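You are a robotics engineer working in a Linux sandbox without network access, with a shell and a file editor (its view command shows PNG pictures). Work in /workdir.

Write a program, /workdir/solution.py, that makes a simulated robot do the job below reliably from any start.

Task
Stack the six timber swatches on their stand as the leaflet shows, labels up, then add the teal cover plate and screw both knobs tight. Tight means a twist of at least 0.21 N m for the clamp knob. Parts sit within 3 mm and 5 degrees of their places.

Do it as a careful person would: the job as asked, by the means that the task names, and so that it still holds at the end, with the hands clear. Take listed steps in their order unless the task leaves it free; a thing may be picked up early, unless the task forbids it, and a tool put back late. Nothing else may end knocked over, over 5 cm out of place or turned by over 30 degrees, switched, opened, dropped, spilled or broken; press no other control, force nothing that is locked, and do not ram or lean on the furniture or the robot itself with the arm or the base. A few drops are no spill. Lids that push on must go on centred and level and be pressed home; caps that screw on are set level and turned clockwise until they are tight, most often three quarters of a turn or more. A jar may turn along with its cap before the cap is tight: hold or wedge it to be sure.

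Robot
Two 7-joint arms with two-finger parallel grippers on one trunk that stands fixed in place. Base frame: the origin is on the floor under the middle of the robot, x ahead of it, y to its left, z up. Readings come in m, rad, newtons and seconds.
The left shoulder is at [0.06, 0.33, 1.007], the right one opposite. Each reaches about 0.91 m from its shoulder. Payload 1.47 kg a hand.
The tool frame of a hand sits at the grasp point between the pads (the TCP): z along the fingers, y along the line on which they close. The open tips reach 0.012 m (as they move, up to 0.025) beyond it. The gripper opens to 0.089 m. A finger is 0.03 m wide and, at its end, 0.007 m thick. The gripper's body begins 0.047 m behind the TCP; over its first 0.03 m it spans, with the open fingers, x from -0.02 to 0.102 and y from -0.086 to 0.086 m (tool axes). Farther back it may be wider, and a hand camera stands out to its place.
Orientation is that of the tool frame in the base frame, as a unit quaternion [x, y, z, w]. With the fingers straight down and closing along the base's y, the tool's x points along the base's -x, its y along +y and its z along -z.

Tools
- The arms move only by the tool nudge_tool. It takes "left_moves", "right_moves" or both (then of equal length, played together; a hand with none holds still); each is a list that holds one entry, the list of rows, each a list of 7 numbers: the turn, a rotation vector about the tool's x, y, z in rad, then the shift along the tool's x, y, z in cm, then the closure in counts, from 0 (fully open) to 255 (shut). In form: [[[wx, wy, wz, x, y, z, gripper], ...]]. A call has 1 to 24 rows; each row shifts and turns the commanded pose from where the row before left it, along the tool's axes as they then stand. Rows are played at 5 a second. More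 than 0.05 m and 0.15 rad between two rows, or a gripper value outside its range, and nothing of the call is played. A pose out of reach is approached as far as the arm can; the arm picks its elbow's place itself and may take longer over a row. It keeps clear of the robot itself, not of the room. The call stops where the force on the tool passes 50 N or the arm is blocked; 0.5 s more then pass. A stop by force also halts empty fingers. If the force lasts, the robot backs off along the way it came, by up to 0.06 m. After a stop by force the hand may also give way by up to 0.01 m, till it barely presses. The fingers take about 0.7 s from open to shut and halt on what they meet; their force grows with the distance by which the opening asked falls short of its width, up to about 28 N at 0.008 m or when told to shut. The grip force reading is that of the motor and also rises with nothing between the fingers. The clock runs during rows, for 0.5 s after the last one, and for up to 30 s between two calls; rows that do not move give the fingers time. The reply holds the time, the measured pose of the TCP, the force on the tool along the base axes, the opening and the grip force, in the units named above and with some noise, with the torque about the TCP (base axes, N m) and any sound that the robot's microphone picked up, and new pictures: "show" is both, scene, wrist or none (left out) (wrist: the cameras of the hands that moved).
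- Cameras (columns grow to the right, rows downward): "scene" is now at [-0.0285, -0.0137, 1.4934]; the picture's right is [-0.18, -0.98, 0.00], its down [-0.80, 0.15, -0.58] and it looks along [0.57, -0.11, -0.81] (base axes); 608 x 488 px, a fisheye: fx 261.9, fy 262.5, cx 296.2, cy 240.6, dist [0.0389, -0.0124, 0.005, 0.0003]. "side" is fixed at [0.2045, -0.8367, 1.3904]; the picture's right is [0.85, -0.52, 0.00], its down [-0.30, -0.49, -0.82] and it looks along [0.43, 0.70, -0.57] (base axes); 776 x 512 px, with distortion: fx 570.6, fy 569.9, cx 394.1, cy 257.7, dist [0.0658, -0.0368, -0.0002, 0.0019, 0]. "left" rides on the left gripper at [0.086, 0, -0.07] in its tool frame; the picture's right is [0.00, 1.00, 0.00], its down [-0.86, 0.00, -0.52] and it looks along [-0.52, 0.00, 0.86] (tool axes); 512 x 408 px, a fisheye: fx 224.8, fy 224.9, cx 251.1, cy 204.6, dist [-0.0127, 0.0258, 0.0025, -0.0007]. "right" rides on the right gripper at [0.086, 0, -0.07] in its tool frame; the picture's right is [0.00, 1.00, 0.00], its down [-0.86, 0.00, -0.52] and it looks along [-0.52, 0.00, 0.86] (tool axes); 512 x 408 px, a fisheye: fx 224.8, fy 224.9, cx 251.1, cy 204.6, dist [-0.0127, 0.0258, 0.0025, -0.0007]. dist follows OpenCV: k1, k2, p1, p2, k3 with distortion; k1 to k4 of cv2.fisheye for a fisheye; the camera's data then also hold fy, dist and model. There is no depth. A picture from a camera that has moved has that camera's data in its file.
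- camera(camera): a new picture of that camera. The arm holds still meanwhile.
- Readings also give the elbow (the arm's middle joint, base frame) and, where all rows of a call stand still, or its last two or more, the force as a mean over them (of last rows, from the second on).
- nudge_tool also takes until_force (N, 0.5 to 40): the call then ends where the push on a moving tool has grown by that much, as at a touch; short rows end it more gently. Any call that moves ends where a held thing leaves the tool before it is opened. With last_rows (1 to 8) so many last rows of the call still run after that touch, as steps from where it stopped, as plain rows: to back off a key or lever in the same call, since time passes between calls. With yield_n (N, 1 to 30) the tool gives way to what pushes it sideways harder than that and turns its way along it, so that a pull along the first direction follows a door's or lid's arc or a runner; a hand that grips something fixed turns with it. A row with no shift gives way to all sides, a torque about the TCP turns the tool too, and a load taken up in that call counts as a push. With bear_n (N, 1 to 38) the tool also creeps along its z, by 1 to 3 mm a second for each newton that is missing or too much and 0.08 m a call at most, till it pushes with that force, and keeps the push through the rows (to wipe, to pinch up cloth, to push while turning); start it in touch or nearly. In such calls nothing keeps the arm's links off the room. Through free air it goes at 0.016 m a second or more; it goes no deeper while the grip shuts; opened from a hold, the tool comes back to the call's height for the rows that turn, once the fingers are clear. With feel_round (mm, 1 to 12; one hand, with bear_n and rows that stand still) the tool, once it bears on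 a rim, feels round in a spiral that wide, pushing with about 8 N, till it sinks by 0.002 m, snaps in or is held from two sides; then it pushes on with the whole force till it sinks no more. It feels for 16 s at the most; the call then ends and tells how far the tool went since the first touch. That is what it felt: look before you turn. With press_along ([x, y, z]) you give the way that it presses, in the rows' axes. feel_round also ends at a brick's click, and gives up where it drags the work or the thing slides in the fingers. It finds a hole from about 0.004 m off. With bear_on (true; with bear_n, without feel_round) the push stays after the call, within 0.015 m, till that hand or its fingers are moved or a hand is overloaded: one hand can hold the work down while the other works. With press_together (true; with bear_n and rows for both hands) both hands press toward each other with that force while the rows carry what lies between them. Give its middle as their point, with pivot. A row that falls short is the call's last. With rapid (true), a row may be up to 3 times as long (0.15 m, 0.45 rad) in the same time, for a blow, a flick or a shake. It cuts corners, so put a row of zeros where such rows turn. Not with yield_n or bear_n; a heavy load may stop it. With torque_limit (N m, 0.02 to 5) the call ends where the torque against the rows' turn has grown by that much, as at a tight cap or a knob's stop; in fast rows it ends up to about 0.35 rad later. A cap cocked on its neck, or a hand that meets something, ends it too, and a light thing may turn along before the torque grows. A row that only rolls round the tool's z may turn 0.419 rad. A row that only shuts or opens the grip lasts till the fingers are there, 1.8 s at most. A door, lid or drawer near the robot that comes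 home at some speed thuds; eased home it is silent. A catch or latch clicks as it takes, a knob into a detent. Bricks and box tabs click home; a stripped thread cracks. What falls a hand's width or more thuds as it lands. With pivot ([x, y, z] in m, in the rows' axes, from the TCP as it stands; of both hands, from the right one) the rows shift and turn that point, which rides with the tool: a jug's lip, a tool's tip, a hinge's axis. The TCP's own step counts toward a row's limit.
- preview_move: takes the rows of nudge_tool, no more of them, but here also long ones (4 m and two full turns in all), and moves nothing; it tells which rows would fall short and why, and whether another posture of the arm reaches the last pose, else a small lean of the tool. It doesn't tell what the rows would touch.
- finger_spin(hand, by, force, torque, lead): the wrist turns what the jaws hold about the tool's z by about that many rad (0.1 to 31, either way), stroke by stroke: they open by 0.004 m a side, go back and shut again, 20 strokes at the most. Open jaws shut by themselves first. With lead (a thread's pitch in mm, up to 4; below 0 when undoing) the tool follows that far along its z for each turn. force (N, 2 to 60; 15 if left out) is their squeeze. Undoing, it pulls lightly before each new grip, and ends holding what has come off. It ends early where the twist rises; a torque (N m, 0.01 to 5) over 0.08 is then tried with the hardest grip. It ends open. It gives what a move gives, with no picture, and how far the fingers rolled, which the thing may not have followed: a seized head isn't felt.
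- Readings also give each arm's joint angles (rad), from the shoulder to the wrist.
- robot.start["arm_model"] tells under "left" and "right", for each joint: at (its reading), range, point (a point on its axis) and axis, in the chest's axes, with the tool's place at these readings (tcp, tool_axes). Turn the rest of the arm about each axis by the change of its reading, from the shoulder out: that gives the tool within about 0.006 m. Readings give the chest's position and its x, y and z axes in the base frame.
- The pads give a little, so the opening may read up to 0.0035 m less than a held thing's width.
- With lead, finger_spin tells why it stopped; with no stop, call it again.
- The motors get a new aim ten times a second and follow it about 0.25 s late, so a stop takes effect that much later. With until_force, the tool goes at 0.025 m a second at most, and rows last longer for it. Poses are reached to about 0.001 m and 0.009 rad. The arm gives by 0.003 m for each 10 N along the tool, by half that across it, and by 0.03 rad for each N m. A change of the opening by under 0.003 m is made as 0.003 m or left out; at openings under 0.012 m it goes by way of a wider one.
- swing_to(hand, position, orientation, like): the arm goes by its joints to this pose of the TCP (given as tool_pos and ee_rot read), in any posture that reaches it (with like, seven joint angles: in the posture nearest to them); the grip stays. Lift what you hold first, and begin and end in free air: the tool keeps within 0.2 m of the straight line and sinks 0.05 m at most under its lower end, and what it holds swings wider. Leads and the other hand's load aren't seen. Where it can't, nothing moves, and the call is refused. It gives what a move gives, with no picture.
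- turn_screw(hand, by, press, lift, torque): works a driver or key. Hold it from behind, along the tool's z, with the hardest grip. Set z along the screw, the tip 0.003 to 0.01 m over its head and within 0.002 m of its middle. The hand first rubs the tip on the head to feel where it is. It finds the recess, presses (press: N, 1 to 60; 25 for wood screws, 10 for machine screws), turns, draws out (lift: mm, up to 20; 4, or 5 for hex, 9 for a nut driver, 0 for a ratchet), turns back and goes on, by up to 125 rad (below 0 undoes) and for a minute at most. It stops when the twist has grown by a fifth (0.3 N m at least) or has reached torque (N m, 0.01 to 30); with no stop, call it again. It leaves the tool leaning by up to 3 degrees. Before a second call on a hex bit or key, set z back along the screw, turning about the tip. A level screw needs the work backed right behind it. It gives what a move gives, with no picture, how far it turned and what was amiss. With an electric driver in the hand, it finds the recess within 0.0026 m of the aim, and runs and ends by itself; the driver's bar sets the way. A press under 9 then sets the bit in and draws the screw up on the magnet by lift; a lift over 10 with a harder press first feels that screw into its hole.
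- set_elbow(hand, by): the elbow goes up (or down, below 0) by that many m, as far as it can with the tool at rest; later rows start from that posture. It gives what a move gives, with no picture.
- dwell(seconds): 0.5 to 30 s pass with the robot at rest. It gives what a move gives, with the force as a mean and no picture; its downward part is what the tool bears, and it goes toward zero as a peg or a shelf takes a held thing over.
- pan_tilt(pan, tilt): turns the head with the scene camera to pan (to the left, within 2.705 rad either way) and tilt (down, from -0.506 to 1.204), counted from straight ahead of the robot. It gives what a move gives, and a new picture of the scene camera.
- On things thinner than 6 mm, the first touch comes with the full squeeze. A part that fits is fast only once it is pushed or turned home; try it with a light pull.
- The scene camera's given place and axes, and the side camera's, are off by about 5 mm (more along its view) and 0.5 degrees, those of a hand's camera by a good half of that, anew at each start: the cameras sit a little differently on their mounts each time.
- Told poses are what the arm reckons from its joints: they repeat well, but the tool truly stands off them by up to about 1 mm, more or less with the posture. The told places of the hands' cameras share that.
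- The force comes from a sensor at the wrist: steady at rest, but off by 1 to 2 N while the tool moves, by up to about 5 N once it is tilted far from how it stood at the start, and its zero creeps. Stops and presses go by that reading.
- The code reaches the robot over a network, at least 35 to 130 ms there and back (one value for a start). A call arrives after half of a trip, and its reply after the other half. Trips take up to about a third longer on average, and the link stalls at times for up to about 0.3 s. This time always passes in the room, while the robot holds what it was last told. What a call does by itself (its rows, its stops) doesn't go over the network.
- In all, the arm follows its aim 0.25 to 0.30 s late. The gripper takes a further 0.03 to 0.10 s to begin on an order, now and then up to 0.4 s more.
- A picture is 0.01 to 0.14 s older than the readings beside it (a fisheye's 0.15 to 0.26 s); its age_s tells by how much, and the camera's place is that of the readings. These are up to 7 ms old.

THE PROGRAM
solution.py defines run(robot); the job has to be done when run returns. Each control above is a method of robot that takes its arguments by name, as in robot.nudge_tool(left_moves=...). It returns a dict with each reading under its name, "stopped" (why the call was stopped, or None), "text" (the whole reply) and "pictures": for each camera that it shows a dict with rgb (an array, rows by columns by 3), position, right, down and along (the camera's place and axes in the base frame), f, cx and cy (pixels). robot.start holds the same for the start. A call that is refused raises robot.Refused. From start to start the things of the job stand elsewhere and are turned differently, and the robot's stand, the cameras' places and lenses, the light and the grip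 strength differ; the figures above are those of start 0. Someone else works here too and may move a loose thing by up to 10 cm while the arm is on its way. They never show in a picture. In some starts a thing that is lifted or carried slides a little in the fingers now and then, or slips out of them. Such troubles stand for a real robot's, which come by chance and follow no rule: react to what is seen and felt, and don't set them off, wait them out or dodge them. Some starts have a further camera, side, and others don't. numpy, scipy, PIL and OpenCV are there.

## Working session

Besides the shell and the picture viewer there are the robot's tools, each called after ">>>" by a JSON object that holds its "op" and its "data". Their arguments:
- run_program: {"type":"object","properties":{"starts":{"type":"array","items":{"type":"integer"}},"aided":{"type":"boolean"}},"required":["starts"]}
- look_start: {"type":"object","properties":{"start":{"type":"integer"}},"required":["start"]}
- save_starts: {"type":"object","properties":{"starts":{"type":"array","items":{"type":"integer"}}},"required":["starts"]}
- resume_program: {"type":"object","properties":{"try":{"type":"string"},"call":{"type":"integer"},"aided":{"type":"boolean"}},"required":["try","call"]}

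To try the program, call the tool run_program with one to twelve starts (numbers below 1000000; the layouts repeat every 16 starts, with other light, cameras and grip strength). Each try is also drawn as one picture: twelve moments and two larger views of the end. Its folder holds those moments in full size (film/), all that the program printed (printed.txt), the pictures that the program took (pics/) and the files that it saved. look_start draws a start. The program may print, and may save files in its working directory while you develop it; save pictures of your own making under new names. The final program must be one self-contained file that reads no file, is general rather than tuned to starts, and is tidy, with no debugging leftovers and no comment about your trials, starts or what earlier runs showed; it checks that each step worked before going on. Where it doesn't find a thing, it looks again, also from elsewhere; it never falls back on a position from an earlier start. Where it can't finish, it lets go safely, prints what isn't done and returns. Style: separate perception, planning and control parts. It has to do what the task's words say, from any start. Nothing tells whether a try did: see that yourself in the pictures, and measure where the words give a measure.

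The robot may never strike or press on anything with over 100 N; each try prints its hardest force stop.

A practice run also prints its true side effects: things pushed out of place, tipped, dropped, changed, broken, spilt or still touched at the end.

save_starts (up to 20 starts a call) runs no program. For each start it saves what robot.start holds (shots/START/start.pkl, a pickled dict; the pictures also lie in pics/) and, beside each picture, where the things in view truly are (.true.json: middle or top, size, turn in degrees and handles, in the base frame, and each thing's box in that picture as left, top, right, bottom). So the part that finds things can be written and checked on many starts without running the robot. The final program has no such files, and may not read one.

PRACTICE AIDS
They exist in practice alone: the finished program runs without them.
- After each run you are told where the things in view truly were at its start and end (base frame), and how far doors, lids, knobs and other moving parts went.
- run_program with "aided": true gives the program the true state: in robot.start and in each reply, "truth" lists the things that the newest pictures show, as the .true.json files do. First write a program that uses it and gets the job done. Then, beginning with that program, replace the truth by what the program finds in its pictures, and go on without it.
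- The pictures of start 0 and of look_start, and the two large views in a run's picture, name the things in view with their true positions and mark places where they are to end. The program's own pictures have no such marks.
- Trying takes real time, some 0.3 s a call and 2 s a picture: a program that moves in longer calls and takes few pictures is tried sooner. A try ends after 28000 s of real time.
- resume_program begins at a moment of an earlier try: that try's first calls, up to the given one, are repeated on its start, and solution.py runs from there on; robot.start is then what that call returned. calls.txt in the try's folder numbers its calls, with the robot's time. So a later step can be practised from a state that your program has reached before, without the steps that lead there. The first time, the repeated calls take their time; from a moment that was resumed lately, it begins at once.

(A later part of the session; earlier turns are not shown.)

>>> {"op": "run_program", "data": {"starts": [100,101,102,103,104,105,106,107]}}

```text
start 100: the program ran to its end; ended at 608 s after 383 calls; force stops 0; side effects: none; picture: runs/014_start100/film.png
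truly, at the start (base frame, m): swatch stand middle [0.772, -0.126, 0.793], turned -110.0 degrees; ipe swatch middle [0.768, -0.408, 0.746], turned 1.0 degrees; teak swatch middle [0.71, 0.082, 0.746], turned 11.0 degrees; cedar swatch middle [0.714, -0.526, 0.746], turned -17.0 degrees; oak swatch middle [0.698, 0.296, 0.746], turned 8.0 degrees; larch swatch middle [0.68, 0.197, 0.746], turned 6.0 degrees; pine swatch middle [0.661, -0.309, 0.746], turned -9.0 degrees; cover plate middle [0.631, -0.047, 0.744], turned -95.0 degrees; clamp knob middle [0.63, -0.148, 0.748], turned -86.0 degrees; clamp knob middle [0.642, -0.221, 0.748], turned -118.0 degrees
truly, at the end (base frame, m): swatch stand middle [0.681, -0.133, 0.793], turned -93.0 degrees; ipe swatch middle [0.682, -0.131, 0.759], turned -92.0 degrees; teak swatch middle [0.682, -0.12, 0.771], turned -92.0 degrees; cedar swatch middle [0.682, -0.111, 0.783], turned -93.0 degrees; oak swatch middle [0.682, -0.1, 0.795], turned -93.0 degrees; larch swatch middle [0.683, -0.09, 0.807], turned -93.0 degrees; pine swatch middle [0.683, -0.081, 0.819], turned -92.0 degrees; cover plate middle [0.6, -0.067, 0.744], turned -100.0 degrees; clamp knob middle [0.559, -0.151, 0.748], turned -86.0 degrees; clamp knob middle [0.559, -0.263, 0.748], turned -117.0 degrees
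D larch 81.1938 (0, 0)
[314 508] held larch d(0.0 -0.3 0.1|0 -0 -0) hole:32/0.94 holeE:10/1.00 labelE:20/0.87 mark:11/1.00 side:20/1.00
[317 512] BLOCKED larch 82.4825 [0.0008 0.    ]
[319 513] held larch d(0.1 0.2 -0.1|-0 -0 0) hole:32/1.00 holeE:10/1.00 labelE:20/0.92 mark:11/1.00 side:20/1.00
[324 520] BLOCKED larch 85.9254 [-0.0008  0.    ]
[326 522] held larch d(0.4 -0.1 -0.1|-0 0 -1) hole:32/0.97 holeE:10/1.00 labelE:20/0.85 mark:11/1.00 side:20/1.00
[330 530] lowered larch 0.4075 [-0.3, 0.2, 0.3]
[334 534] seat? larch d(-0.6 0.5 0.1|-0 -1 -2) hole:32/0.81 holeE:10/1.00 mark:11/1.00 side:56/0.91
[334 534] confirm stand d(0.1 0.3 0.3|0 0 0) holeE:4/1.00 labelE:20/1.00 mark:4/0.46 side:100/1.00 stud:20/1.00 
[337 539] confirm pine d(-4.9 0.9 -0.4|0 0 -6) hole:32/1.00 holeE:10/1.00 mark:11/1.00 side:48/1.00 
[342 546] gripped pine 0.0502 [-0.3, 0.2, -0.2] d(0.0 -0.1 0.5|2 -4 1)
[347 553] held pine d(0.1 -0.2 0.7|-0 -1 -2) hole:32/0.91 holeE:10/1.00 labelE:20/0.95 mark:11/1.00 side:16/1.00
[347 553] seat? larch d(-0.7 0.6 -0.3|-1 0 -0) hole:32/0.79 holeE:5/0.60 mark:11/1.00 side:47/0.98
[349 555] held pine d(0.1 -0.0 -2.5|-1 -33 2) hole:32/1.00 holeE:10/1.00 labelE:20/0.85 mark:11/1.00 side:23/1.00
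[354 564] BLOCKED pine 80.0608 (0, 0)
[356 566] held pine d(0.1 0.4 -0.2|-0 -3 -3) hole:32/1.00 holeE:10/1.00 labelE:20/1.00 mark:11/1.00 side:24/1.00
[358 569] BLOCKED pine 79.1589 [0.0008 0.    ]
[360 570] held pine d(-0.2 -0.2 0.3|-0 5 1) hole:32/0.97 holeE:10/1.00 labelE:20/0.95 mark:11/1.00 side:23/1.00
[363 576] lowered pine 0.2238 [-0.8, -0.5, 3.8]
[367 580] seat? pine d(-0.2 -0.4 -0.1|0 -0 4) hole:32/0.85 holeE:10/0.80 mark:11/0.91 side:48/1.00
[367 580] confirm stand d(-0.2 0.1 0.2|0 0 -0) holeE:2/1.00 labelE:20/1.00 mark:3/0.00 side:100/1.00 stud:12/1.00 
[370 584] confirm cover d(-0.8 0.4 1.5|0 -0 1) hole:32/1.00 labelE:10/1.00 side:40/0.75 
[375 591] gripped cover 0.0502 [-0.1, 0.1, -0.1] d(0.1 -0.6 -0.5|-1 4 2)
[378 596]     r [ 0.5985 -0.0662  0.8241] d(-0.5 0.4 0.1|-1 4 -3) F [-0.5, 0.4, -0.2] [-0.02, -0.06, -0.01] g 0.0073  stopped in row 10 (right hand): the held thing left the tool; the commanded pose is now the measured one
[378 596] SLIPPED cover 0.0073 [ 0.5981 -0.0656  0.8076] -92.5927
Setback: the cover slipped out of the fingers.
[382 602] found cover [ 0.5991 -0.0663  0.7482] 
Stopping: there is no way to get at the cover.
Not done: the cover is not on the stand; the first knob is not on the stand; the second knob is not on the stand.

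start 101: the program ran to its end; ended at 1276 s after 568 calls; force stops 0; side effects: none; picture: runs/014_start101/film.png
truly, at the start (base frame, m): swatch stand middle [0.785, -0.134, 0.793], turned -104.0 degrees; ipe swatch middle [0.689, -0.385, 0.746], turned 2.0 degrees; teak swatch middle [0.716, 0.069, 0.746], turned 9.0 degrees; cedar swatch middle [0.724, -0.468, 0.746], turned -1.0 degrees; oak swatch middle [0.654, 0.279, 0.746], turned 11.0 degrees; larch swatch middle [0.749, 0.165, 0.746], turned 11.0 degrees; pine swatch middle [0.733, -0.31, 0.746], turned 1.0 degrees; cover plate middle [0.602, -0.057, 0.744], turned -94.0 degrees; clamp knob middle [0.672, -0.15, 0.748], turned -91.0 degrees; clamp knob middle [0.653, -0.212, 0.748], turned -112.0 degrees
truly, at the end (base frame, m): swatch stand middle [0.783, -0.131, 0.793], turned -101.0 degrees; ipe swatch middle [0.784, -0.13, 0.759], turned -101.0 degrees; teak swatch middle [0.785, -0.12, 0.771], turned -101.0 degrees; cedar swatch middle [0.787, -0.11, 0.783], turned -101.0 degrees; oak swatch middle [0.789, -0.101, 0.795], turned -101.0 degrees; larch swatch middle [0.791, -0.091, 0.807], turned -101.0 degrees; pine swatch middle [0.792, -0.081, 0.818], turned -100.0 degrees; cover plate middle [0.795, -0.071, 0.828], turned 79.0 degrees; clamp knob middle [0.8, -0.043, 0.841], turned 74.0 degrees; clamp knob middle [0.789, -0.098, 0.841], turned 61.0 degrees
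 0 39) hole:16/0.77 side:33/0.79
[420 726] spin None 6.283 [ 0.6863 -0.0433  0.8662] 0.004
[422 757] spin None 6.283 [ 0.686  -0.0433  0.8652] 0.0072
[426 791] spin None 6.283 [ 0.6854 -0.0434  0.865 ] 0.006
[429 823] spin None 6.283 [ 0.6866 -0.0435  0.8627] 0.0128
[431 854] spin None 6.283 [ 0.6861 -0.0433  0.8618] 0.0082
[433 885] spin None 6.283 [ 0.6859 -0.0432  0.8606] 0.0028
[438 904] spin the twist at the wrist rose to the torque asked for 0.017 [ 0.686  -0.0435  0.8607] 0.0063
[441 909] knob first knob d(-0.6 -0.5 0.8|0 -1 -126) hole:16/0.81 side:33/0.70
[470 948] twists -0.01 [0.09, 0.16, 0.22, 0.2, 0.2, 0.23, 0.22, 0.21, 0.21, 0.23, 0.24, 0.21, 0.25, 0.27, 0.3, 0.29, 0.24, 0.28, 0.26, 0.28, 0.32] 0.0291 0.0288 [1.2, 0.8, 0.4]
The first knob took a twist of 0.29 N m.
[475 956] confirm second knob d(0.4 0.6 0.1|-0 -0 10) hole:16/1.00 side:33/0.99 
[480 963] gripped second knob 0.0288 [0.4, -0.1, 0.6] d(0.4 0.5 0.0|0 -0 0)
[485 970] held second knob d(-0.3 -0.5 0.7|0 5 1) hole:16/0.62 side:24/0.83
[485 970] seat? cover d(-0.5 0.2 -0.6|-1 -0 4) hole:16/0.69 labelE:10/1.00 side:30/1.00
[487 972] held second knob d(0.8 0.0 0.6|-0 -6 0) hole:16/0.62 side:24/0.81
[491 978] BLOCKED second knob 93.3989 (0, 0)
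[492 982] felt 88.201 [-0.0007, 0.0004, -0.0054] stopped in row 1 (right hand): it sank and bears again, or is held from two sides; the com
[496 985] knob second knob d(-1.0 -0.1 8.3|-0 -0 32) hole:16/1.00 side:33/0.75
[503 1024] spin None 6.283 [ 0.6906 -0.0991  0.8668] 0.004
[505 1055] spin None 6.283 [ 0.6911 -0.0992  0.8664] 0.0072
[510 1090] spin None 6.283 [ 0.691  -0.0991  0.8648] 0.002
[515 1125] spin None 6.283 [ 0.6903 -0.0991  0.8637] 0.008
[518 1157] spin None 6.283 [ 0.6908 -0.0991  0.8626] 0.0063
[520 1188] spin None 6.283 [ 0.6911 -0.099   0.861 ] 0.0
[524 1208] spin the twist at the wrist rose to the torque asked for 0.646 [ 0.6904 -0.0991  0.8614] 0.002
[527 1213] knob second knob d(-0.9 -0.5 0.7|-0 -0 73) hole:16/0.94 side:33/0.71
[552 1248] twists -0.0025 [0.1, 0.07, 0.02, 0.13, 0.13, 0.25, 0.21, 0.23, 0.23, 0.25, 0.15, 0.4, 0.29, 0.23, 0.46] 0.0301 0.0288 [-0.4, -0.1, 0.6]
The second knob took a twist of 0.35 N m.
[557 1256] confirm stand d(-1.3 0.2 0.2|-0 0 3) holeE:2/1.00 labelE:20/1.00 mark:2/1.00 side:100/1.00 
[566 1272] confirm stand d(-3.2 -2.1 0.5|0 -0 54) holeE:3/0.67 labelE:20/1.00 mark:3/1.00 side:100/1.00 
[566 1272] returned d(0.0 0.0 -0.0|0 -0 -0) d(-3.2 -2.1 0.5|0 -0 54)
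The stack is built and both knobs are tight.

start 102: the program ran to its end; ended at 90 s after 36 calls; force stops 1, the hardest at 50 N; side effects: none; picture: runs/014_start102/film.png
truly, at the start (base frame, m): swatch stand middle [0.765, -0.106, 0.793], turned -81.0 degrees; ipe swatch middle [0.712, -0.395, 0.746], turned 5.0 degrees; teak swatch middle [0.652, 0.094, 0.746], turned 2.0 degrees; cedar swatch middle [0.747, -0.519, 0.746], turned 12.0 degrees; oak swatch middle [0.728, 0.28, 0.746], turned 12.0 degrees; larch swatch middle [0.654, 0.183, 0.746], turned -3.0 degrees; pine swatch middle [0.661, -0.302, 0.746], turned 9.0 degrees; cover plate middle [0.62, -0.013, 0.744], turned -82.0 degrees; clamp knob middle [0.604, -0.161, 0.748], turned -102.0 degrees; clamp knob middle [0.651, -0.228, 0.748], turned -97.0 degrees
truly, at the end (base frame, m): swatch stand middle [0.765, -0.106, 0.793], turned -81.0 degrees; ipe swatch middle [0.712, -0.395, 0.746], turned 5.0 degrees; teak swatch middle [0.652, 0.094, 0.746], turned 2.0 degrees; cedar swatch middle [0.747, -0.519, 0.746], turned 12.0 degrees; oak swatch middle [0.728, 0.28, 0.746], turned 12.0 degrees; larch swatch middle [0.654, 0.183, 0.746], turned -3.0 degrees; pine swatch middle [0.661, -0.302, 0.746], turned 9.0 degrees; cover plate middle [0.676, -0.064, 0.744], turned -88.0 degrees; clamp knob middle [0.604, -0.161, 0.748], turned -102.0 degrees; clamp knob middle [0.651, -0.228, 0.748], turned -97.0 degrees
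[19 45] found stand [ 0.7657 -0.103   0.7537] 
[19 45] found ipe [ 0.7132 -0.3923  0.7524] 
[19 45] found teak [0.657  0.0928 0.7513] 
[19 45] found cedar [ 0.7497 -0.5178  0.7526] 
[19 45] found oak [0.7327 0.2775 0.7516] 
[19 45] found larch [0.659  0.1816 0.7509] 
[19 45] found pine [ 0.6621 -0.2994  0.7519] 
[19 45] found cover [ 0.6204 -0.0103  0.7483] 
[19 45] found first knob [ 0.6046 -0.1591  0.7561] 
[19 45] found second knob [ 0.6525 -0.2268  0.7561] 
[19 45] calibrated right [ 2.6498 -0.3682 -0.0198 -3.4849 -3.5459  3.2224] 0.7407 0.1287 41
[19 45] calibrated left [-2.1848  2.5613 -3.3872 -9.1586  2.1279  0.2991] 0.7406 0.1429 15
[19 45] drag [-0.07  0.    0.  ] ['cover'] -0.0454
[19 45] move cover right lean 0.0 x 0.0 to [ 0.5575 -0.25  ] 83.2779
[23 66] confirm cover d(1.5 -0.8 1.0|-0 -0 0) hole:32/0.93 holeE:10/1.00 side:40/0.97 
[30 75] gripped cover 0.0283 [-0.6, 0.5, 3.5] d(1.3 2.0 -7.1|-21 -0 3)
Setback: the fingers missed the cover.
[35 82] found cover [ 0.6766 -0.0637  0.7487] 
[35 82] drag [-0.07  0.    0.  ] ['cover'] -0.0454
Stopping: there is no way to get at the cover.
Not done: the ipe is not on the stand; the teak is not on the stand; the cedar is not on the stand; the oak is not on the stand; the larch is not on the stand; the pine is not on the stand; the cover is not on the stand; the first knob is not on the stand; the second knob is not on the stand.

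start 103: the program ran to its end; ended at 1154 s after 487 calls; force stops 0; side effects: none; picture: runs/014_start103/film.png
truly, at the start (base frame, m): swatch stand middle [0.759, -0.101, 0.793], turned -82.0 degrees; ipe swatch middle [0.719, -0.405, 0.746], turned -1.0 degrees; teak swatch middle [0.714, 0.081, 0.746], turned 2.0 degrees; cedar swatch middle [0.706, -0.517, 0.746], turned -9.0 degrees; oak swatch middle [0.678, 0.266, 0.746], turned 9.0 degrees; larch swatch middle [0.679, 0.181, 0.746], turned 4.0 degrees; pine swatch middle [0.673, -0.314, 0.746], turned -1.0 degrees; cover plate middle [0.6, -0.041, 0.744], turned -115.0 degrees; clamp knob middle [0.62, -0.174, 0.748], turned -93.0 degrees; clamp knob middle [0.56, -0.157, 0.748], turned -118.0 degrees
truly, at the end (base frame, m): swatch stand middle [0.751, -0.106, 0.793], turned -81.0 degrees; ipe swatch middle [0.751, -0.104, 0.759], turned -81.0 degrees; teak swatch middle [0.75, -0.094, 0.771], turned -81.0 degrees; cedar swatch middle [0.748, -0.083, 0.783], turned -81.0 degrees; oak swatch middle [0.746, -0.073, 0.795], turned -81.0 degrees; larch swatch middle [0.745, -0.063, 0.807], turned -81.0 degrees; pine swatch middle [0.744, -0.055, 0.819], turned -81.0 degrees; cover plate middle [0.742, -0.045, 0.829], turned 99.0 degrees; clamp knob middle [0.746, -0.072, 0.841], turned -171.0 degrees; clamp knob middle [0.737, -0.017, 0.841], turned 70.0 degrees
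0.0054] stopped in row 1 (right hand): it sank and bears again, or is held from two sides; the com
[352 605] knob first knob d(-0.8 -0.6 7.9|0 1 29) hole:16/1.00 side:33/0.84
[356 639] spin None 6.283 [ 0.6914 -0.0342  0.8679] 0.0134
[361 673] spin None 6.283 [ 0.6919 -0.0344  0.8666] 0.0082
[363 703] spin None 6.283 [ 0.6914 -0.0348  0.8661] 0.0122
[367 735] spin None 6.283 [ 0.6918 -0.0345  0.8654] 0.0072
[372 769] spin None 6.283 [ 0.6916 -0.0347  0.863 ] 0.0072
[374 806] spin the twist at the wrist rose to the torque asked for 5.952 [ 0.6919 -0.0341  0.8611] 0.0134
[377 811] knob first knob d(-0.9 -0.6 0.4|0 -0 -27) hole:16/0.94 side:33/0.81
[404 848] twists -0.0125 [0.04, -0.05, 0.18, 0.18, 0.21, 0.21, 0.26, 0.28, 0.28, 0.19, 0.26, 0.27, 0.23, 0.21, 0.29, 0.3, 0.27, 0.3] 0.03 0.0288 [3.7, -0.6, -0.5]
The first knob took a twist of 0.29 N m.
[409 857] confirm second knob d(-0.9 1.8 0.2|-0 0 1) hole:16/1.00 side:33/1.00 
[414 865] gripped second knob 0.0296 [-0.3, -0.8, -0.3] d(0.6 -0.3 0.3|-3 -1 -7)
[419 871] held second knob d(-0.9 -0.4 0.3|-1 4 -1) hole:16/0.68 side:27/0.88
[419 871] seat? cover d(-0.1 0.4 -0.3|-1 0 7) hole:16/0.44 labelE:10/1.00 side:30/1.00
[421 873] held second knob d(0.9 -0.2 0.4|-0 -7 -0) hole:16/0.75 side:27/0.88
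[423 876] BLOCKED second knob 93.4085 (0, 0)
[424 879] felt 88.2065 [-0.0007, -0.0002, -0.0051] stopped in row 1 (right hand): it sank and bears again, or is held from two sides; the com
[428 883] knob second knob d(-0.6 -0.6 8.0|0 1 -5) hole:16/1.00 side:33/0.88
[434 921] spin None 6.283 [ 0.7071 -0.0879  0.8687] 0.0045
[436 951] spin None 6.283 [ 0.7067 -0.0881  0.8667] 0.0089
[441 985] spin None 6.283 [ 0.7068 -0.0887  0.8658] 0.0089
[443 1015] spin None 6.283 [ 0.707  -0.0884  0.864 ] 0.006
[445 1045] spin None 6.283 [ 0.7065 -0.0885  0.8631] 0.0063
[450 1079] spin None 6.283 [ 0.7069 -0.0885  0.8623] 0.0057
[452 1096] spin the twist at the wrist rose to the torque asked for 0.646 [ 0.707  -0.0882  0.8617] 0.0
[455 1101] knob second knob d(-1.0 -0.7 -0.0|-0 -1 8) hole:16/0.94 side:33/0.90
[471 1125] twists -0.01 [0.18, 0.27, 0.3, 0.32, 0.29] 0.0288 0.0291 [3.2, 0.4, -0.4]
The second knob took a twist of 0.30 N m.
[476 1131] confirm stand d(0.2 -0.0 0.2|-0 -1 3) holeE:2/1.00 labelE:20/1.00 mark:3/1.00 side:100/1.00 
[485 1149] confirm stand d(0.8 0.8 -0.3|-0 0 8) labelE:17/1.00 mark:2/1.00 side:94/1.00 
[485 1149] returned d(2.7 -9.1 -0.1|0 -0 -0) d(3.5 -8.3 -0.4|0 -0 8)
The stack is built and both knobs are tight.

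start 104: the program ran to its end; ended at 1019 s after 520 calls; force stops 0; side effects: none; picture: runs/014_start104/film.png
truly, at the start (base frame, m): swatch stand middle [0.733, -0.104, 0.793], turned -90.0 degrees; ipe swatch middle [0.72, -0.383, 0.746], turned -1.0 degrees; teak swatch middle [0.67, 0.096, 0.746], turned -7.0 degrees; cedar swatch middle [0.633, -0.494, 0.746], turned -3.0 degrees; oak swatch middle [0.783, 0.277, 0.746], turned 8.0 degrees; larch swatch middle [0.729, 0.175, 0.746], turned -2.0 degrees; pine swatch middle [0.644, -0.295, 0.746], turned -1.0 degrees; cover plate middle [0.605, -0.045, 0.744], turned -83.0 degrees; clamp knob middle [0.604, -0.137, 0.748], turned -118.0 degrees; clamp knob middle [0.565, -0.201, 0.748], turned -99.0 degrees
truly, at the end (base frame, m): swatch stand middle [0.694, -0.12, 0.793], turned -83.0 degrees; ipe swatch middle [0.695, -0.118, 0.759], turned -83.0 degrees; teak swatch middle [0.693, -0.108, 0.771], turned -83.0 degrees; cedar swatch middle [0.692, -0.098, 0.783], turned -83.0 degrees; oak swatch middle [0.691, -0.089, 0.795], turned -83.0 degrees; larch swatch middle [0.689, -0.078, 0.807], turned -83.0 degrees; pine swatch middle [0.688, -0.069, 0.819], turned -83.0 degrees; cover plate middle [0.687, -0.059, 0.829], turned 96.0 degrees; clamp knob middle [0.684, -0.03, 0.841], turned 55.0 degrees; clamp knob middle [0.565, -0.201, 0.748], turned -99.0 degrees
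0) holeE:2/1.00 labelE:20/1.00 mark:4/0.75 side:100/1.00 stud:2/0.50 
[483 970] knob first knob d(-0.3 -0.3 1.4|-0 -0 465) hole:16/0.88 side:30/0.62
Setback: the first knob is not seen on its stud.
[485 972] confirm stand d(-0.0 0.2 -0.1|0 0 0) holeE:2/1.00 labelE:20/1.00 mark:4/0.25 side:100/1.00 stud:2/0.00 
[487 974] knob first knob d(-0.4 -0.2 1.5|0 -1 419) hole:16/0.88 side:30/0.67
Setback: the first knob is not seen on its stud.
[489 978] confirm stand d(0.4 0.1 0.2|0 -0 -0) holeE:2/1.00 labelE:20/1.00 mark:4/0.49 side:100/1.00 stud:4/0.25 
[491 980] knob first knob d(-0.7 -0.5 1.4|0 -1 409) hole:16/0.90 side:30/0.63
Setback: the first knob is not seen on its stud.
[493 983] confirm stand d(-0.1 -0.0 -0.2|-0 -0 0) holeE:2/1.00 labelE:20/1.00 mark:4/0.25 side:100/1.00 stud:2/0.50 
[495 985] knob first knob d(-0.3 -0.5 1.8|-0 -0 425) hole:16/0.91 side:30/0.59
Setback: the first knob is not seen on its stud.
[497 988] confirm stand d(-0.4 -0.2 0.1|0 0 0) holeE:2/1.00 labelE:20/1.00 mark:5/0.40 side:100/1.00 stud:4/0.50 
[499 990] knob first knob d(-0.4 -0.4 1.3|-0 -1 452) hole:16/0.93 side:30/0.68
Setback: the first knob is not seen on its stud.
[501 992] confirm stand d(0.1 0.3 -0.0|-0 -0 -0) holeE:2/1.00 labelE:20/1.00 mark:4/1.00 side:100/1.00 stud:2/0.00 
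[503 995] knob first knob d(-0.4 -0.8 1.7|-0 -0 290) hole:16/0.94 side:30/0.61
Setback: the first knob is not seen on its stud.
[505 997] confirm stand d(0.1 -0.3 -0.0|0 0 -0) holeE:2/1.00 labelE:20/1.00 mark:5/0.40 side:100/1.00 stud:2/0.50 
[507 1000] knob first knob d(-0.5 -0.4 1.4|0 -1 -313) hole:16/0.88 side:33/0.62
Setback: the first knob is not seen on its stud.
[509 1002] confirm stand d(0.0 0.1 0.1|0 -0 0) holeE:2/1.00 labelE:20/1.00 mark:4/0.25 side:100/1.00 stud:4/0.50 
[511 1004] knob first knob d(-0.5 -0.3 1.4|-0 -0 480) hole:16/0.88 side:30/0.60
Setback: the first knob is not seen on its stud.
[513 1006] confirm stand d(0.1 -0.0 -0.1|-0 -0 -0) holeE:2/1.00 labelE:20/1.00 mark:4/1.00 side:100/1.00 stud:2/0.50 
[515 1010] knob first knob d(-0.6 -0.6 1.4|-0 -0 -65) hole:16/0.89 side:33/0.59
Setback: the first knob is not seen on its stud.
[517 1013] confirm stand d(-0.1 0.2 0.0|0 0 -0) holeE:1/1.00 labelE:20/1.00 mark:4/0.75 side:100/1.00 stud:4/0.25 
[519 1015] knob first knob d(-0.4 -0.2 1.0|-0 -1 459) hole:16/0.90 side:30/0.55
Setback: the first knob is not seen on its stud.
Stopping: too much has gone wrong.
Not done: the second knob is not on the stand; the first knob is not tight.

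start 105: the program ran to its end; ended at 513 s after 279 calls; force stops 0; side effects: none; picture: runs/014_start105/film.png
truly, at the start (base frame, m): swatch stand middle [0.748, -0.13, 0.793], turned -82.0 degrees; ipe swatch middle [0.723, -0.397, 0.746], turned -5.0 degrees; teak swatch middle [0.67, 0.093, 0.746], turned 8.0 degrees; cedar swatch middle [0.682, -0.508, 0.746], turned 17.0 degrees; oak swatch middle [0.769, 0.288, 0.746], turned 33.0 degrees; larch swatch middle [0.738, 0.18, 0.746], turned 0.0 degrees; pine swatch middle [0.739, -0.311, 0.746], turned -1.0 degrees; cover plate middle [0.59, -0.053, 0.744], turned -88.0 degrees; clamp knob middle [0.59, -0.16, 0.748], turned -112.0 degrees; clamp knob middle [0.622, -0.228, 0.748], turned -78.0 degrees
truly, at the end (base frame, m): swatch stand middle [0.711, -0.118, 0.793], turned -74.0 degrees; ipe swatch middle [0.71, -0.117, 0.759], turned -73.0 degrees; teak swatch middle [0.551, -0.087, 0.754], turned -90.0 degrees; cedar swatch middle [0.682, -0.508, 0.746], turned 17.0 degrees; oak swatch middle [0.769, 0.288, 0.746], turned 33.0 degrees; larch swatch middle [0.738, 0.18, 0.746], turned 0.0 degrees; pine swatch middle [0.739, -0.311, 0.746], turned -1.0 degrees; cover plate middle [0.557, -0.274, 0.744], turned -88.0 degrees; clamp knob middle [0.587, -0.16, 0.751], turned -112.0 degrees; clamp knob middle [0.622, -0.228, 0.748], turned -78.0 degrees

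[137 244] held teak d(3.4 -0.5 0.2|-0 3 -2) hole:32/0.50 holeE:10/0.00 labelE:10/0.00 mark:11/0.08 side:49/0.72
[140 249] BLOCKED teak 92.3296 [-0.0004  0.0007]
[142 251] held teak d(3.7 -0.2 0.4|-0 5 -2) hole:32/0.50 holeE:10/0.00 labelE:10/0.10 mark:11/0.05 side:50/0.69
[145 255] BLOCKED teak 92.799 [ 0.0004 -0.0007]
[147 257] held teak d(3.4 -0.3 0.4|-0 5 -2) hole:32/0.50 holeE:10/0.00 labelE:10/0.00 mark:11/0.04 side:49/0.73
[152 264] BLOCKED teak 93.1056 [0.0013 0.0007]
[154 266] held teak d(4.1 -0.1 0.6|-0 8 -2) hole:32/0.50 holeE:10/0.00 labelE:10/0.04 mark:11/0.01 side:50/0.73
[157 271] BLOCKED teak 92.5618 [0.     0.0015]
[159 272] held teak d(3.8 -0.4 0.4|-0 7 -3) hole:32/0.50 holeE:10/0.00 labelE:10/0.00 mark:11/0.00 side:49/0.71
[164 280] BLOCKED teak 92.4628 [-0.0013  0.0008]
[166 282] held teak d(3.9 -0.4 0.5|-0 11 -3) hole:32/0.50 holeE:10/0.00 labelE:10/0.00 mark:11/0.04 side:49/0.72
[168 285] BLOCKED teak 92.3625 [-0.0013 -0.0007]
[170 287] held teak d(3.7 -0.2 0.6|-0 12 -3) hole:32/0.50 holeE:10/0.00 labelE:10/0.00 mark:11/0.06 side:50/0.71
[172 290] BLOCKED teak 92.4391 [-0.     -0.0015]
[174 291] held teak d(3.9 -0.2 0.5|-0 12 -3) hole:32/0.50 holeE:10/0.00 labelE:10/0.00 mark:11/0.05 side:50/0.71
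[179 299] BLOCKED teak 92.6876 [ 0.0013 -0.0007]
Setback: the teak does not go onto the studs.
[182 302] held teak d(3.6 -0.4 0.5|-0 12 -1) hole:32/0.50 holeE:10/0.00 labelE:10/0.07 mark:11/0.08 side:49/0.74
[186 307] held teak d(3.6 -0.3 0.9|-0 11 -2) hole:32/0.50 holeE:10/0.02 labelE:10/0.00 mark:11/0.02 side:49/0.65
[193 317] confirm stand d(0.2 0.0 0.2|0 0 -0) holeE:8/1.00 labelE:20/1.00 mark:28/0.69 side:100/1.00 stud:52/0.83 
[193 317] forget second knob hole:16/0.38 side:24/0.38
[193 317] forget teak hole:16/0.00 holeE:10/0.00 mark:11/0.41 side:86/0.47
[203 341] found teak [ 0.5511 -0.0748  0.7531] 
[211 358] found second knob [ 0.9056 -0.1914  0.7572] 
[214 364] unconfirmed teak hole:32/0.41 holeE:10/0.10 mark:11/0.20 side:80/0.62
Setback: the teak is not where it was.
[225 389] found teak [ 0.5512 -0.0742  0.7531] 
[228 395] unconfirmed teak hole:32/0.39 holeE:10/0.20 mark:11/0.10 side:80/0.95
Setback: the teak is not where it was.
Stopping: the teak is nowhere to be seen.
Not done: the teak is not on the stand; the cedar is not on the stand; the oak is not on the stand; the larch is not on the stand; the pine is not on the stand; the cover is not on the stand; the first knob is not on the stand; the second knob is not on the stand.

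start 106: the program ran to its end; ended at 1274 s after 592 calls; force stops 0; side effects: none; picture: runs/014_start106/film.png
truly, at the start (base frame, m): swatch stand middle [0.735, -0.116, 0.793], turned -93.0 degrees; ipe swatch middle [0.675, -0.4, 0.746], turned -6.0 degrees; teak swatch middle [0.696, 0.076, 0.746], turned 4.0 degrees; cedar swatch middle [0.816, -0.518, 0.746], turned -16.0 degrees; oak swatch middle [0.698, 0.282, 0.746], turned -30.0 degrees; larch swatch middle [0.688, 0.158, 0.746], turned -2.0 degrees; pine swatch middle [0.641, -0.307, 0.746], turned 5.0 degrees; cover plate middle [0.59, -0.065, 0.744], turned -103.0 degrees; clamp knob middle [0.644, -0.153, 0.748], turned -103.0 degrees; clamp knob middle [0.571, -0.216, 0.748], turned -75.0 degrees
truly, at the end (base frame, m): swatch stand middle [0.711, -0.123, 0.793], turned -89.0 degrees; ipe swatch middle [0.711, -0.122, 0.759], turned -89.0 degrees; teak swatch middle [0.711, -0.111, 0.771], turned -89.0 degrees; cedar swatch middle [0.71, -0.101, 0.783], turned -90.0 degrees; oak swatch middle [0.709, -0.092, 0.795], turned -89.0 degrees; larch swatch middle [0.71, -0.081, 0.807], turned -89.0 degrees; pine swatch middle [0.71, -0.071, 0.819], turned -89.0 degrees; cover plate middle [0.709, -0.061, 0.829], turned 91.0 degrees; clamp knob middle [0.71, -0.089, 0.841], turned -161.0 degrees; clamp knob middle [0.709, -0.033, 0.841], turned 112.0 degrees
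374  0.8664] 0.0102
[452 828] spin None 6.283 [ 0.6899 -0.0376  0.8658] 0.0057
[457 864] spin None 6.283 [ 0.69   -0.0376  0.8638] 0.01
[462 907] spin the twist at the wrist rose to the torque asked for 5.62 [ 0.6905 -0.0378  0.8624] 0.006
[465 912] knob first knob d(-1.0 -0.8 0.4|-0 -1 71) hole:16/0.71 side:33/0.71
[493 950] twists 0.005 [0.14, 0.18, 0.2, 0.16, 0.2, 0.24, 0.22, 0.22, 0.26, 0.26, 0.24, 0.28, 0.28, 0.22, 0.28, 0.3, 0.32, 0.28] 0.0292 0.0292 [3.5, -0.2, 0.0]
The first knob took a twist of 0.29 N m.
[498 958] confirm second knob d(-1.6 1.7 0.0|-0 -0 3) hole:16/1.00 side:33/1.00 
[504 967] gripped second knob 0.03 [1.0, -0.1, 2.0] d(0.4 -0.3 -0.5|6 0 -0)
[509 973] held second knob d(-0.4 -0.7 0.6|-0 -8 -0) hole:16/0.59 side:27/0.81
[509 973] seat? cover d(-0.7 -0.6 -1.4|0 -1 7) hole:16/0.74 labelE:10/1.00 side:27/1.00
[511 976] held second knob d(0.1 0.4 0.7|0 1 -2) hole:16/0.80 side:27/0.79
[516 983] BLOCKED second knob 93.2965 (0, 0)
[517 986] felt 87.5919 [-0.0009, 0.0007, -0.0057] stopped in row 1 (right hand): it sank and bears again, or is held from two sides; the com
[521 990] knob second knob d(-1.2 -0.5 7.9|-0 -0 -18) hole:16/0.62 side:33/0.91
[525 1025] spin None 6.283 [ 0.6941 -0.0932  0.8689] 0.01
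[528 1056] spin None 6.283 [ 0.6948 -0.0933  0.8669] 0.0045
[530 1087] spin None 6.283 [ 0.6948 -0.0933  0.8666] 0.0072
[533 1119] spin None 6.283 [ 0.6941 -0.0935  0.8648] 0.0045
[538 1153] spin None 6.283 [ 0.6941 -0.0937  0.8628] 0.0082
[541 1186] spin None 6.283 [ 0.6938 -0.0936  0.8629] 0.0063
[546 1204] spin the twist at the wrist rose to the torque asked for 0.297 [ 0.6939 -0.0935  0.862 ] 0.0028
[549 1208] knob second knob d(-0.2 -0.7 1.2|0 -1 -331) hole:16/0.88 side:30/0.73
[576 1246] twists 0.0225 [0.18, 0.22, 0.15, 0.16, 0.13, 0.02, -0.0, -0.05, 0.16, 0.16, 0.18, 0.24, 0.2, 0.27, 0.35, 0.38] 0.03 0.0288 [3.7, -0.5, 0.2]
The second knob took a twist of 0.30 N m.
[581 1254] confirm stand d(0.4 -0.3 -0.0|-0 -0 4) holeE:2/1.00 labelE:20/1.00 mark:2/1.00 side:100/1.00 
[585 1263]     r [ 0.7374 -0.1447  0.8025] d(-8.0 -26.8 -4.5|39 -5 -61) F [-2.1, -0.9, 1.0] [0.04, 0.14, 0.07] g 0.0508  stopped in row 4 (right hand): the held thing left the tool; the commanded pose is now the measured one
[590 1268] unconfirmed stand holeE:5/0.40 labelE:20/0.82 mark:19/0.36 side:76/0.20
[590 1268] found stand [ 0.7097 -0.1233  0.7539] 
[590 1268] returned d(0.0 0.0 0.0|-0 -0 0) d(7.7 -24.0 0.3|-1 -0 64)
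The stack is built and both knobs are tight.

start 107: the program ran to its end; ended at 713 s after 422 calls; force stops 0; side effects: none; picture: runs/014_start107/film.png
truly, at the start (base frame, m): swatch stand middle [0.787, -0.127, 0.793], turned -88.0 degrees; ipe swatch middle [0.745, -0.395, 0.746], turned 1.0 degrees; teak swatch middle [0.722, 0.065, 0.746], turned 2.0 degrees; cedar swatch middle [0.709, -0.488, 0.746], turned 4.0 degrees; oak swatch middle [0.752, 0.282, 0.746], turned 19.0 degrees; larch swatch middle [0.666, 0.175, 0.746], turned 6.0 degrees; pine swatch middle [0.725, -0.315, 0.746], turned 3.0 degrees; cover plate middle [0.677, -0.062, 0.744], turned -84.0 degrees; clamp knob middle [0.603, -0.156, 0.748], turned -91.0 degrees; clamp knob middle [0.652, -0.231, 0.748], turned -62.0 degrees
truly, at the end (base frame, m): swatch stand middle [0.719, -0.114, 0.793], turned -67.0 degrees; ipe swatch middle [0.719, -0.112, 0.759], turned -67.0 degrees; teak swatch middle [0.716, -0.103, 0.771], turned -67.0 degrees; cedar swatch middle [0.711, -0.093, 0.783], turned -68.0 degrees; oak swatch middle [0.708, -0.085, 0.795], turned -67.0 degrees; larch swatch middle [0.704, -0.074, 0.807], turned -67.0 degrees; pine swatch middle [0.699, -0.067, 0.819], turned -67.0 degrees; cover plate middle [0.571, -0.186, 0.754], turned -146.0 degrees; clamp knob middle [0.604, -0.154, 0.75], turned -92.0 degrees; clamp knob middle [0.621, -0.275, 0.748], turned -63.0 degrees
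ch d(-0.0 -0.0 0.4|1 1 1) hole:32/1.00 holeE:10/1.00 labelE:20/0.80 mark:11/1.00 side:20/0.95
[314 520] lowered larch 0.6421 [0.8, -0.9, 0.1]
[318 524] seat? larch d(-0.9 0.4 0.3|0 -0 -1) hole:32/0.84 holeE:10/1.00 mark:11/1.00 side:56/0.93
[318 524] confirm stand d(-0.1 -0.1 -0.1|-0 0 0) holeE:4/1.00 labelE:20/1.00 mark:4/0.25 side:100/1.00 stud:20/0.95 
[321 529] confirm pine d(-0.5 -1.3 0.1|0 0 -5) hole:32/1.00 holeE:10/1.00 mark:11/1.00 side:48/1.00 
[326 536] gripped pine 0.0501 [0.3, -0.4, -0.1] d(-0.6 0.2 0.0|4 -2 -3)
[331 543] held pine d(0.2 -0.5 0.3|-0 -2 -3) hole:32/0.94 holeE:10/1.00 labelE:20/0.95 mark:11/1.00 side:16/0.94
[331 543] seat? larch d(-0.8 0.5 -0.4|-1 1 1) hole:32/0.81 holeE:5/0.40 labelE:2/1.00 mark:11/1.00 side:48/0.99
[333 546] held pine d(-0.4 0.1 0.3|-1 -1 0) hole:32/0.94 holeE:10/1.00 labelE:20/0.86 mark:11/1.00 side:18/1.00
[338 554] BLOCKED pine 80.3372 (0, 0)
[340 556] held pine d(0.4 -0.0 -0.0|-0 4 0) hole:32/0.94 holeE:10/1.00 labelE:20/0.94 mark:11/1.00 side:16/1.00
[342 559] BLOCKED pine 80.2611 [0.0008 0.    ]
[344 561] held pine d(-0.4 0.1 0.1|-0 0 -0) hole:32/1.00 holeE:10/1.00 labelE:20/0.95 mark:11/1.00 side:16/1.00
[350 571] lowered pine 0.3992 [0.6, -1.0, 0.2]
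[354 574] seat? pine d(-0.1 -0.4 -0.3|-0 0 2) hole:32/0.86 holeE:10/0.80 mark:11/1.00 side:48/1.00
[354 574] confirm stand d(-0.0 -0.2 -0.2|-0 0 -0) holeE:2/1.00 labelE:20/1.00 mark:3/1.00 side:100/1.00 stud:12/0.92 
[357 581] confirm cover d(0.6 0.4 0.8|0 -0 1) hole:32/1.00 holeE:10/1.00 side:40/1.00 
[363 590] gripped cover 0.0501 [0.0, -0.4, -0.1] d(-0.0 0.1 -0.5|-3 -0 3)
[366 594]     r [ 0.6168 -0.0895  0.8245] d(64.1 63.9 -0.3|1 -3 -1636) F [0.2, -0.1, 0.1] [0.03, 0.03, -0.01] g 0.0  stopped in row 10 (right hand): the held thing left the tool; the commanded pose is now the measured one
[366 594] SLIPPED cover 0.0 [ 0.5823 -0.1731  0.8083] 26.2384
Setback: the cover slipped out of the fingers.
[370 598] forget first knob hole:16/0.26 side:18/0.16
[372 602] found cover [ 0.5714 -0.1895  0.7479] 
[388 638] forget cover hole:32/0.62 holeE:10/0.21 labelE:10/0.50 side:20/0.15
[388 638] found cover [ 0.5661 -0.1818  0.7478] 
[402 667] forget cover hole:32/0.63 holeE:10/0.00 side:20/0.32
[412 690] found cover [ 0.567  -0.181   0.7485] 
[419 705] forget cover hole:32/0.43 holeE:10/0.00 side:20/0.24
Stopping: the first knob is nowhere to be seen.
Not done: the cover is not on the stand; the first knob is not on the stand; the second knob is not on the stand.
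```

```bash
cd /workdir/runs; for s in 100 101 102 103 104 105 106 107; do echo "== $s"; grep -h "SLIPPED\|Setback\|SOUND\|forget\|    [rl] \|felt" 014_start$s/printed.txt | grep -v "not seen on its" | cut -c1-150 | head -12; grep -h BLOCKED 014_start$s/printed.txt | awk '{printf "%s:%.0f ", $4, ($5+0>0?$5:$6)}'; echo; grep -h "held" 014_start$s/printed.txt | grep "d(" | python3 -c "
import sys,re
for l in sys.stdin:
    m=re.search(r'\[(\d+).*held (.*) d\((\S+) (\S+) (\S+)\|(\S+) (\S+) (\S+)\)',l)
    if m and max(abs(float(m[3])),abs(float(m[5])))>2: print(m[1],m[2],m[3],m[5],m[7],end=' ; ')
print()" | cut -c1-400; done
```

```text
== 100
[74 144]     r [ 0.665  -0.0923  0.8241] d(-0.1 0.2 1.0|-4 -1 -4) F [-0.8, 0.8, -0.3] [-0.13, -0.12, -0.04] g 0.0  stopped in row 24 (right hand): the
[378 596]     r [ 0.5985 -0.0662  0.8241] d(-0.5 0.4 0.1|-1 4 -3) F [-0.5, 0.4, -0.2] [-0.02, -0.06, -0.01] g 0.0073  stopped in row 10 (right hand): 
[378 596] SLIPPED cover 0.0073 [ 0.5981 -0.0656  0.8076] -92.5927
Setback: the cover slipped out of the fingers.
oak:80 oak:80 oak:82 oak:80 oak:81 larch:81 larch:82 larch:86 pine:80 pine:79 
190 cedar -0.4 -3.6 -75 ; 349 pine 0.1 -2.5 -33 ; 
== 101
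[81 165]     r [ 0.6744 -0.1009  0.8232] d(1.8 -0.4 0.0|1 2 1) F [0.4, -0.1, 0.0] [-0.04, 0.05, -0.01] g 0.0  stopped in row 24 (right hand): the held
[291 504]     r [0.6192 0.0871 0.7929] d(-0.5 0.6 -0.2|6 1 -7) F [0.1, -0.2, 0.3] [0.03, 0.03, -0.02] g 0.0  stopped in row 3 (right hand): the held t
[291 504] SLIPPED larch 0.0 [0.6186 0.0864 0.7811] 11.4781
Setback: the larch slipped out of the fingers.
[330 567]     r [ 0.7326 -0.3104  0.8535] d(0.2 -0.5 48.4|-6 0 -5) F [0.6, -0.1, 0.9] [0.01, 0.12, -0.01] g 0.0  stopped in row 1 (right hand): the he
[330 567] SLIPPED pine 0.0 [ 0.7331 -0.31    0.793 ] 1.0313
Setback: the pine slipped out of the fingers.
Setback: the fingers missed the first knob.
[412 688] felt 87.636 [-0.0002, 0.0001, -0.0054] stopped in row 1 (right hand): it sank and bears again, or is held from two sides; the com
[492 982] felt 88.201 [-0.0007, 0.0004, -0.0054] stopped in row 1 (right hand): it sank and bears again, or is held from two sides; the com
ipe:80 ipe:84 ipe:81 ipe:80 first:93 second:93 
186 teak -0.6 -3.5 -18 ; 251 oak 0.1 -5.9 14 ; 
== 102
Setback: the fingers missed the cover.


== 103
Setback: the fingers missed the larch.
Setback: the fingers missed the larch.
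Setback: the fingers missed the larch.
Setback: the fingers missed the larch.
[348 601] felt 87.9239 [-0.0008, -0.0003, -0.0054] stopped in row 1 (right hand): it sank and bears again, or is held from two sides; the com
[424 879] felt 88.2065 [-0.0007, -0.0002, -0.0051] stopped in row 1 (right hand): it sank and bears again, or is held from two sides; the com
first:94 second:93 

== 104
Setback: the fingers missed the cover.
Setback: the teak is not where it was.
[234 416]     l [0.7289 0.1746 0.7931] d(0.1 -0.5 0.7|-6 4 -6) F [0.1, 0.1, 0.7] [0.01, 0.03, 0.0] g 0.0172  stopped in row 3 (left hand): the held th
[234 416] SLIPPED larch 0.0172 [0.7289 0.175  0.7807] -1.8326
Setback: the larch slipped out of the fingers.
[246 433]     l [0.7288 0.1748 0.7936] d(-0.3 -0.0 0.2|0 -2 -2) F [-0.2, 0.5, 0.2] [-0.06, -0.01, 0.0] g 0.0213  stopped in row 3 (left hand): the hel
[246 433] SLIPPED larch 0.0213 [0.7283 0.1748 0.7815] -0.9167
Setback: the larch slipped out of the fingers.
[397 662] felt 87.6907 [-0.001, -0.0006, 0.0] stopped in row 1 (right hand): it sank and bears again, or is held from two sides; the com
cedar:93 cedar:92 oak:92 oak:93 larch:92 larch:93 pine:79 pine:80 first:92 
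317 pine -0.8 -2.5 -35 ; 
== 105
Setback: the teak does not go onto the studs.
[193 317] forget second knob hole:16/0.38 side:24/0.38
[193 317] forget teak hole:16/0.00 holeE:10/0.00 mark:11/0.41 side:86/0.47
Setback: the teak is not where it was.
Setback: the teak is not where it was.
teak:93 teak:93 teak:93 teak:93 teak:93 teak:92 teak:93 teak:93 teak:93 teak:92 teak:92 teak:92 teak:93 
108 teak 4.9 1.0 9 ; 110 teak 3.7 0.2 -5 ; 114 teak 3.2 0.5 -3 ; 119 teak 3.3 0.4 -3 ; 126 teak 3.5 0.5 -0 ; 133 teak 3.0 -0.0 -2 ; 137 teak 3.4 0.2 3 ; 142 teak 3.7 0.4 5 ; 147 teak 3.4 0.4 5 ; 154 teak 4.1 0.6 8 ; 159 teak 3.8 0.4 7 ; 166 teak 3.9 0.5 11 ; 170 teak 3.7 0.6 12 ; 174 teak 3.9 0.5 12 ; 182 teak 3.6 0.5 12 ; 186 teak 3.6 0.9 11 ; 
== 106
[517 986] felt 87.5919 [-0.0009, 0.0007, -0.0057] stopped in row 1 (right hand): it sank and bears again, or is held from two sides; the com
[585 1263]     r [ 0.7374 -0.1447  0.8025] d(-8.0 -26.8 -4.5|39 -5 -61) F [-2.1, -0.9, 1.0] [0.04, 0.14, 0.07] g 0.0508  stopped in row 4 (right hand)
ipe:80 ipe:81 cedar:80 cedar:81 cedar:81 cedar:81 cedar:80 oak:93 oak:92 pine:80 pine:81 pine:80 pine:80 pine:82 cover:81 cover:84 cover:80 cover:81 second:93 
249 oak 1.2 2.3 -21 ; 
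== 107
[61 127]     r [ 0.6872 -0.0932  0.8246] d(28.0 0.3 15.7|-2 5 0) F [0.0, 0.1, 0.1] [0.0, 0.03, 0.01] g 0.0  stopped in row 14 (right hand): the held t
[72 145]     r [ 0.6878 -0.0904  0.8246] d(0.2 0.9 1.7|-2 4 2) F [-0.6, -0.8, -0.6] [0.1, -0.08, 0.05] g 0.0  stopped in row 14 (right hand): the held
[251 428]     l [0.6664 0.176  0.7942] d(-0.6 0.2 0.5|0 -2 -2) F [-0.2, -0.2, -0.1] [0.04, -0.02, -0.02] g 0.0208  stopped in row 3 (left hand): the h
[251 428] SLIPPED larch 0.0208 [0.6656 0.1757 0.7822] 6.1881
Setback: the larch slipped out of the fingers.
[366 594]     r [ 0.6168 -0.0895  0.8245] d(64.1 63.9 -0.3|1 -3 -1636) F [0.2, -0.1, 0.1] [0.03, 0.03, -0.01] g 0.0  stopped in row 10 (right hand): t
[366 594] SLIPPED cover 0.0 [ 0.5823 -0.1731  0.8083] 26.2384
Setback: the cover slipped out of the fingers.
[370 598] forget first knob hole:16/0.26 side:18/0.16
[388 638] forget cover hole:32/0.62 holeE:10/0.21 labelE:10/0.50 side:20/0.15
[402 667] forget cover hole:32/0.63 holeE:10/0.00 side:20/0.32
[419 705] forget cover hole:32/0.43 holeE:10/0.00 side:20/0.24
oak:80 oak:80 oak:80 oak:81 larch:78 larch:81 larch:80 pine:80 pine:80 
```

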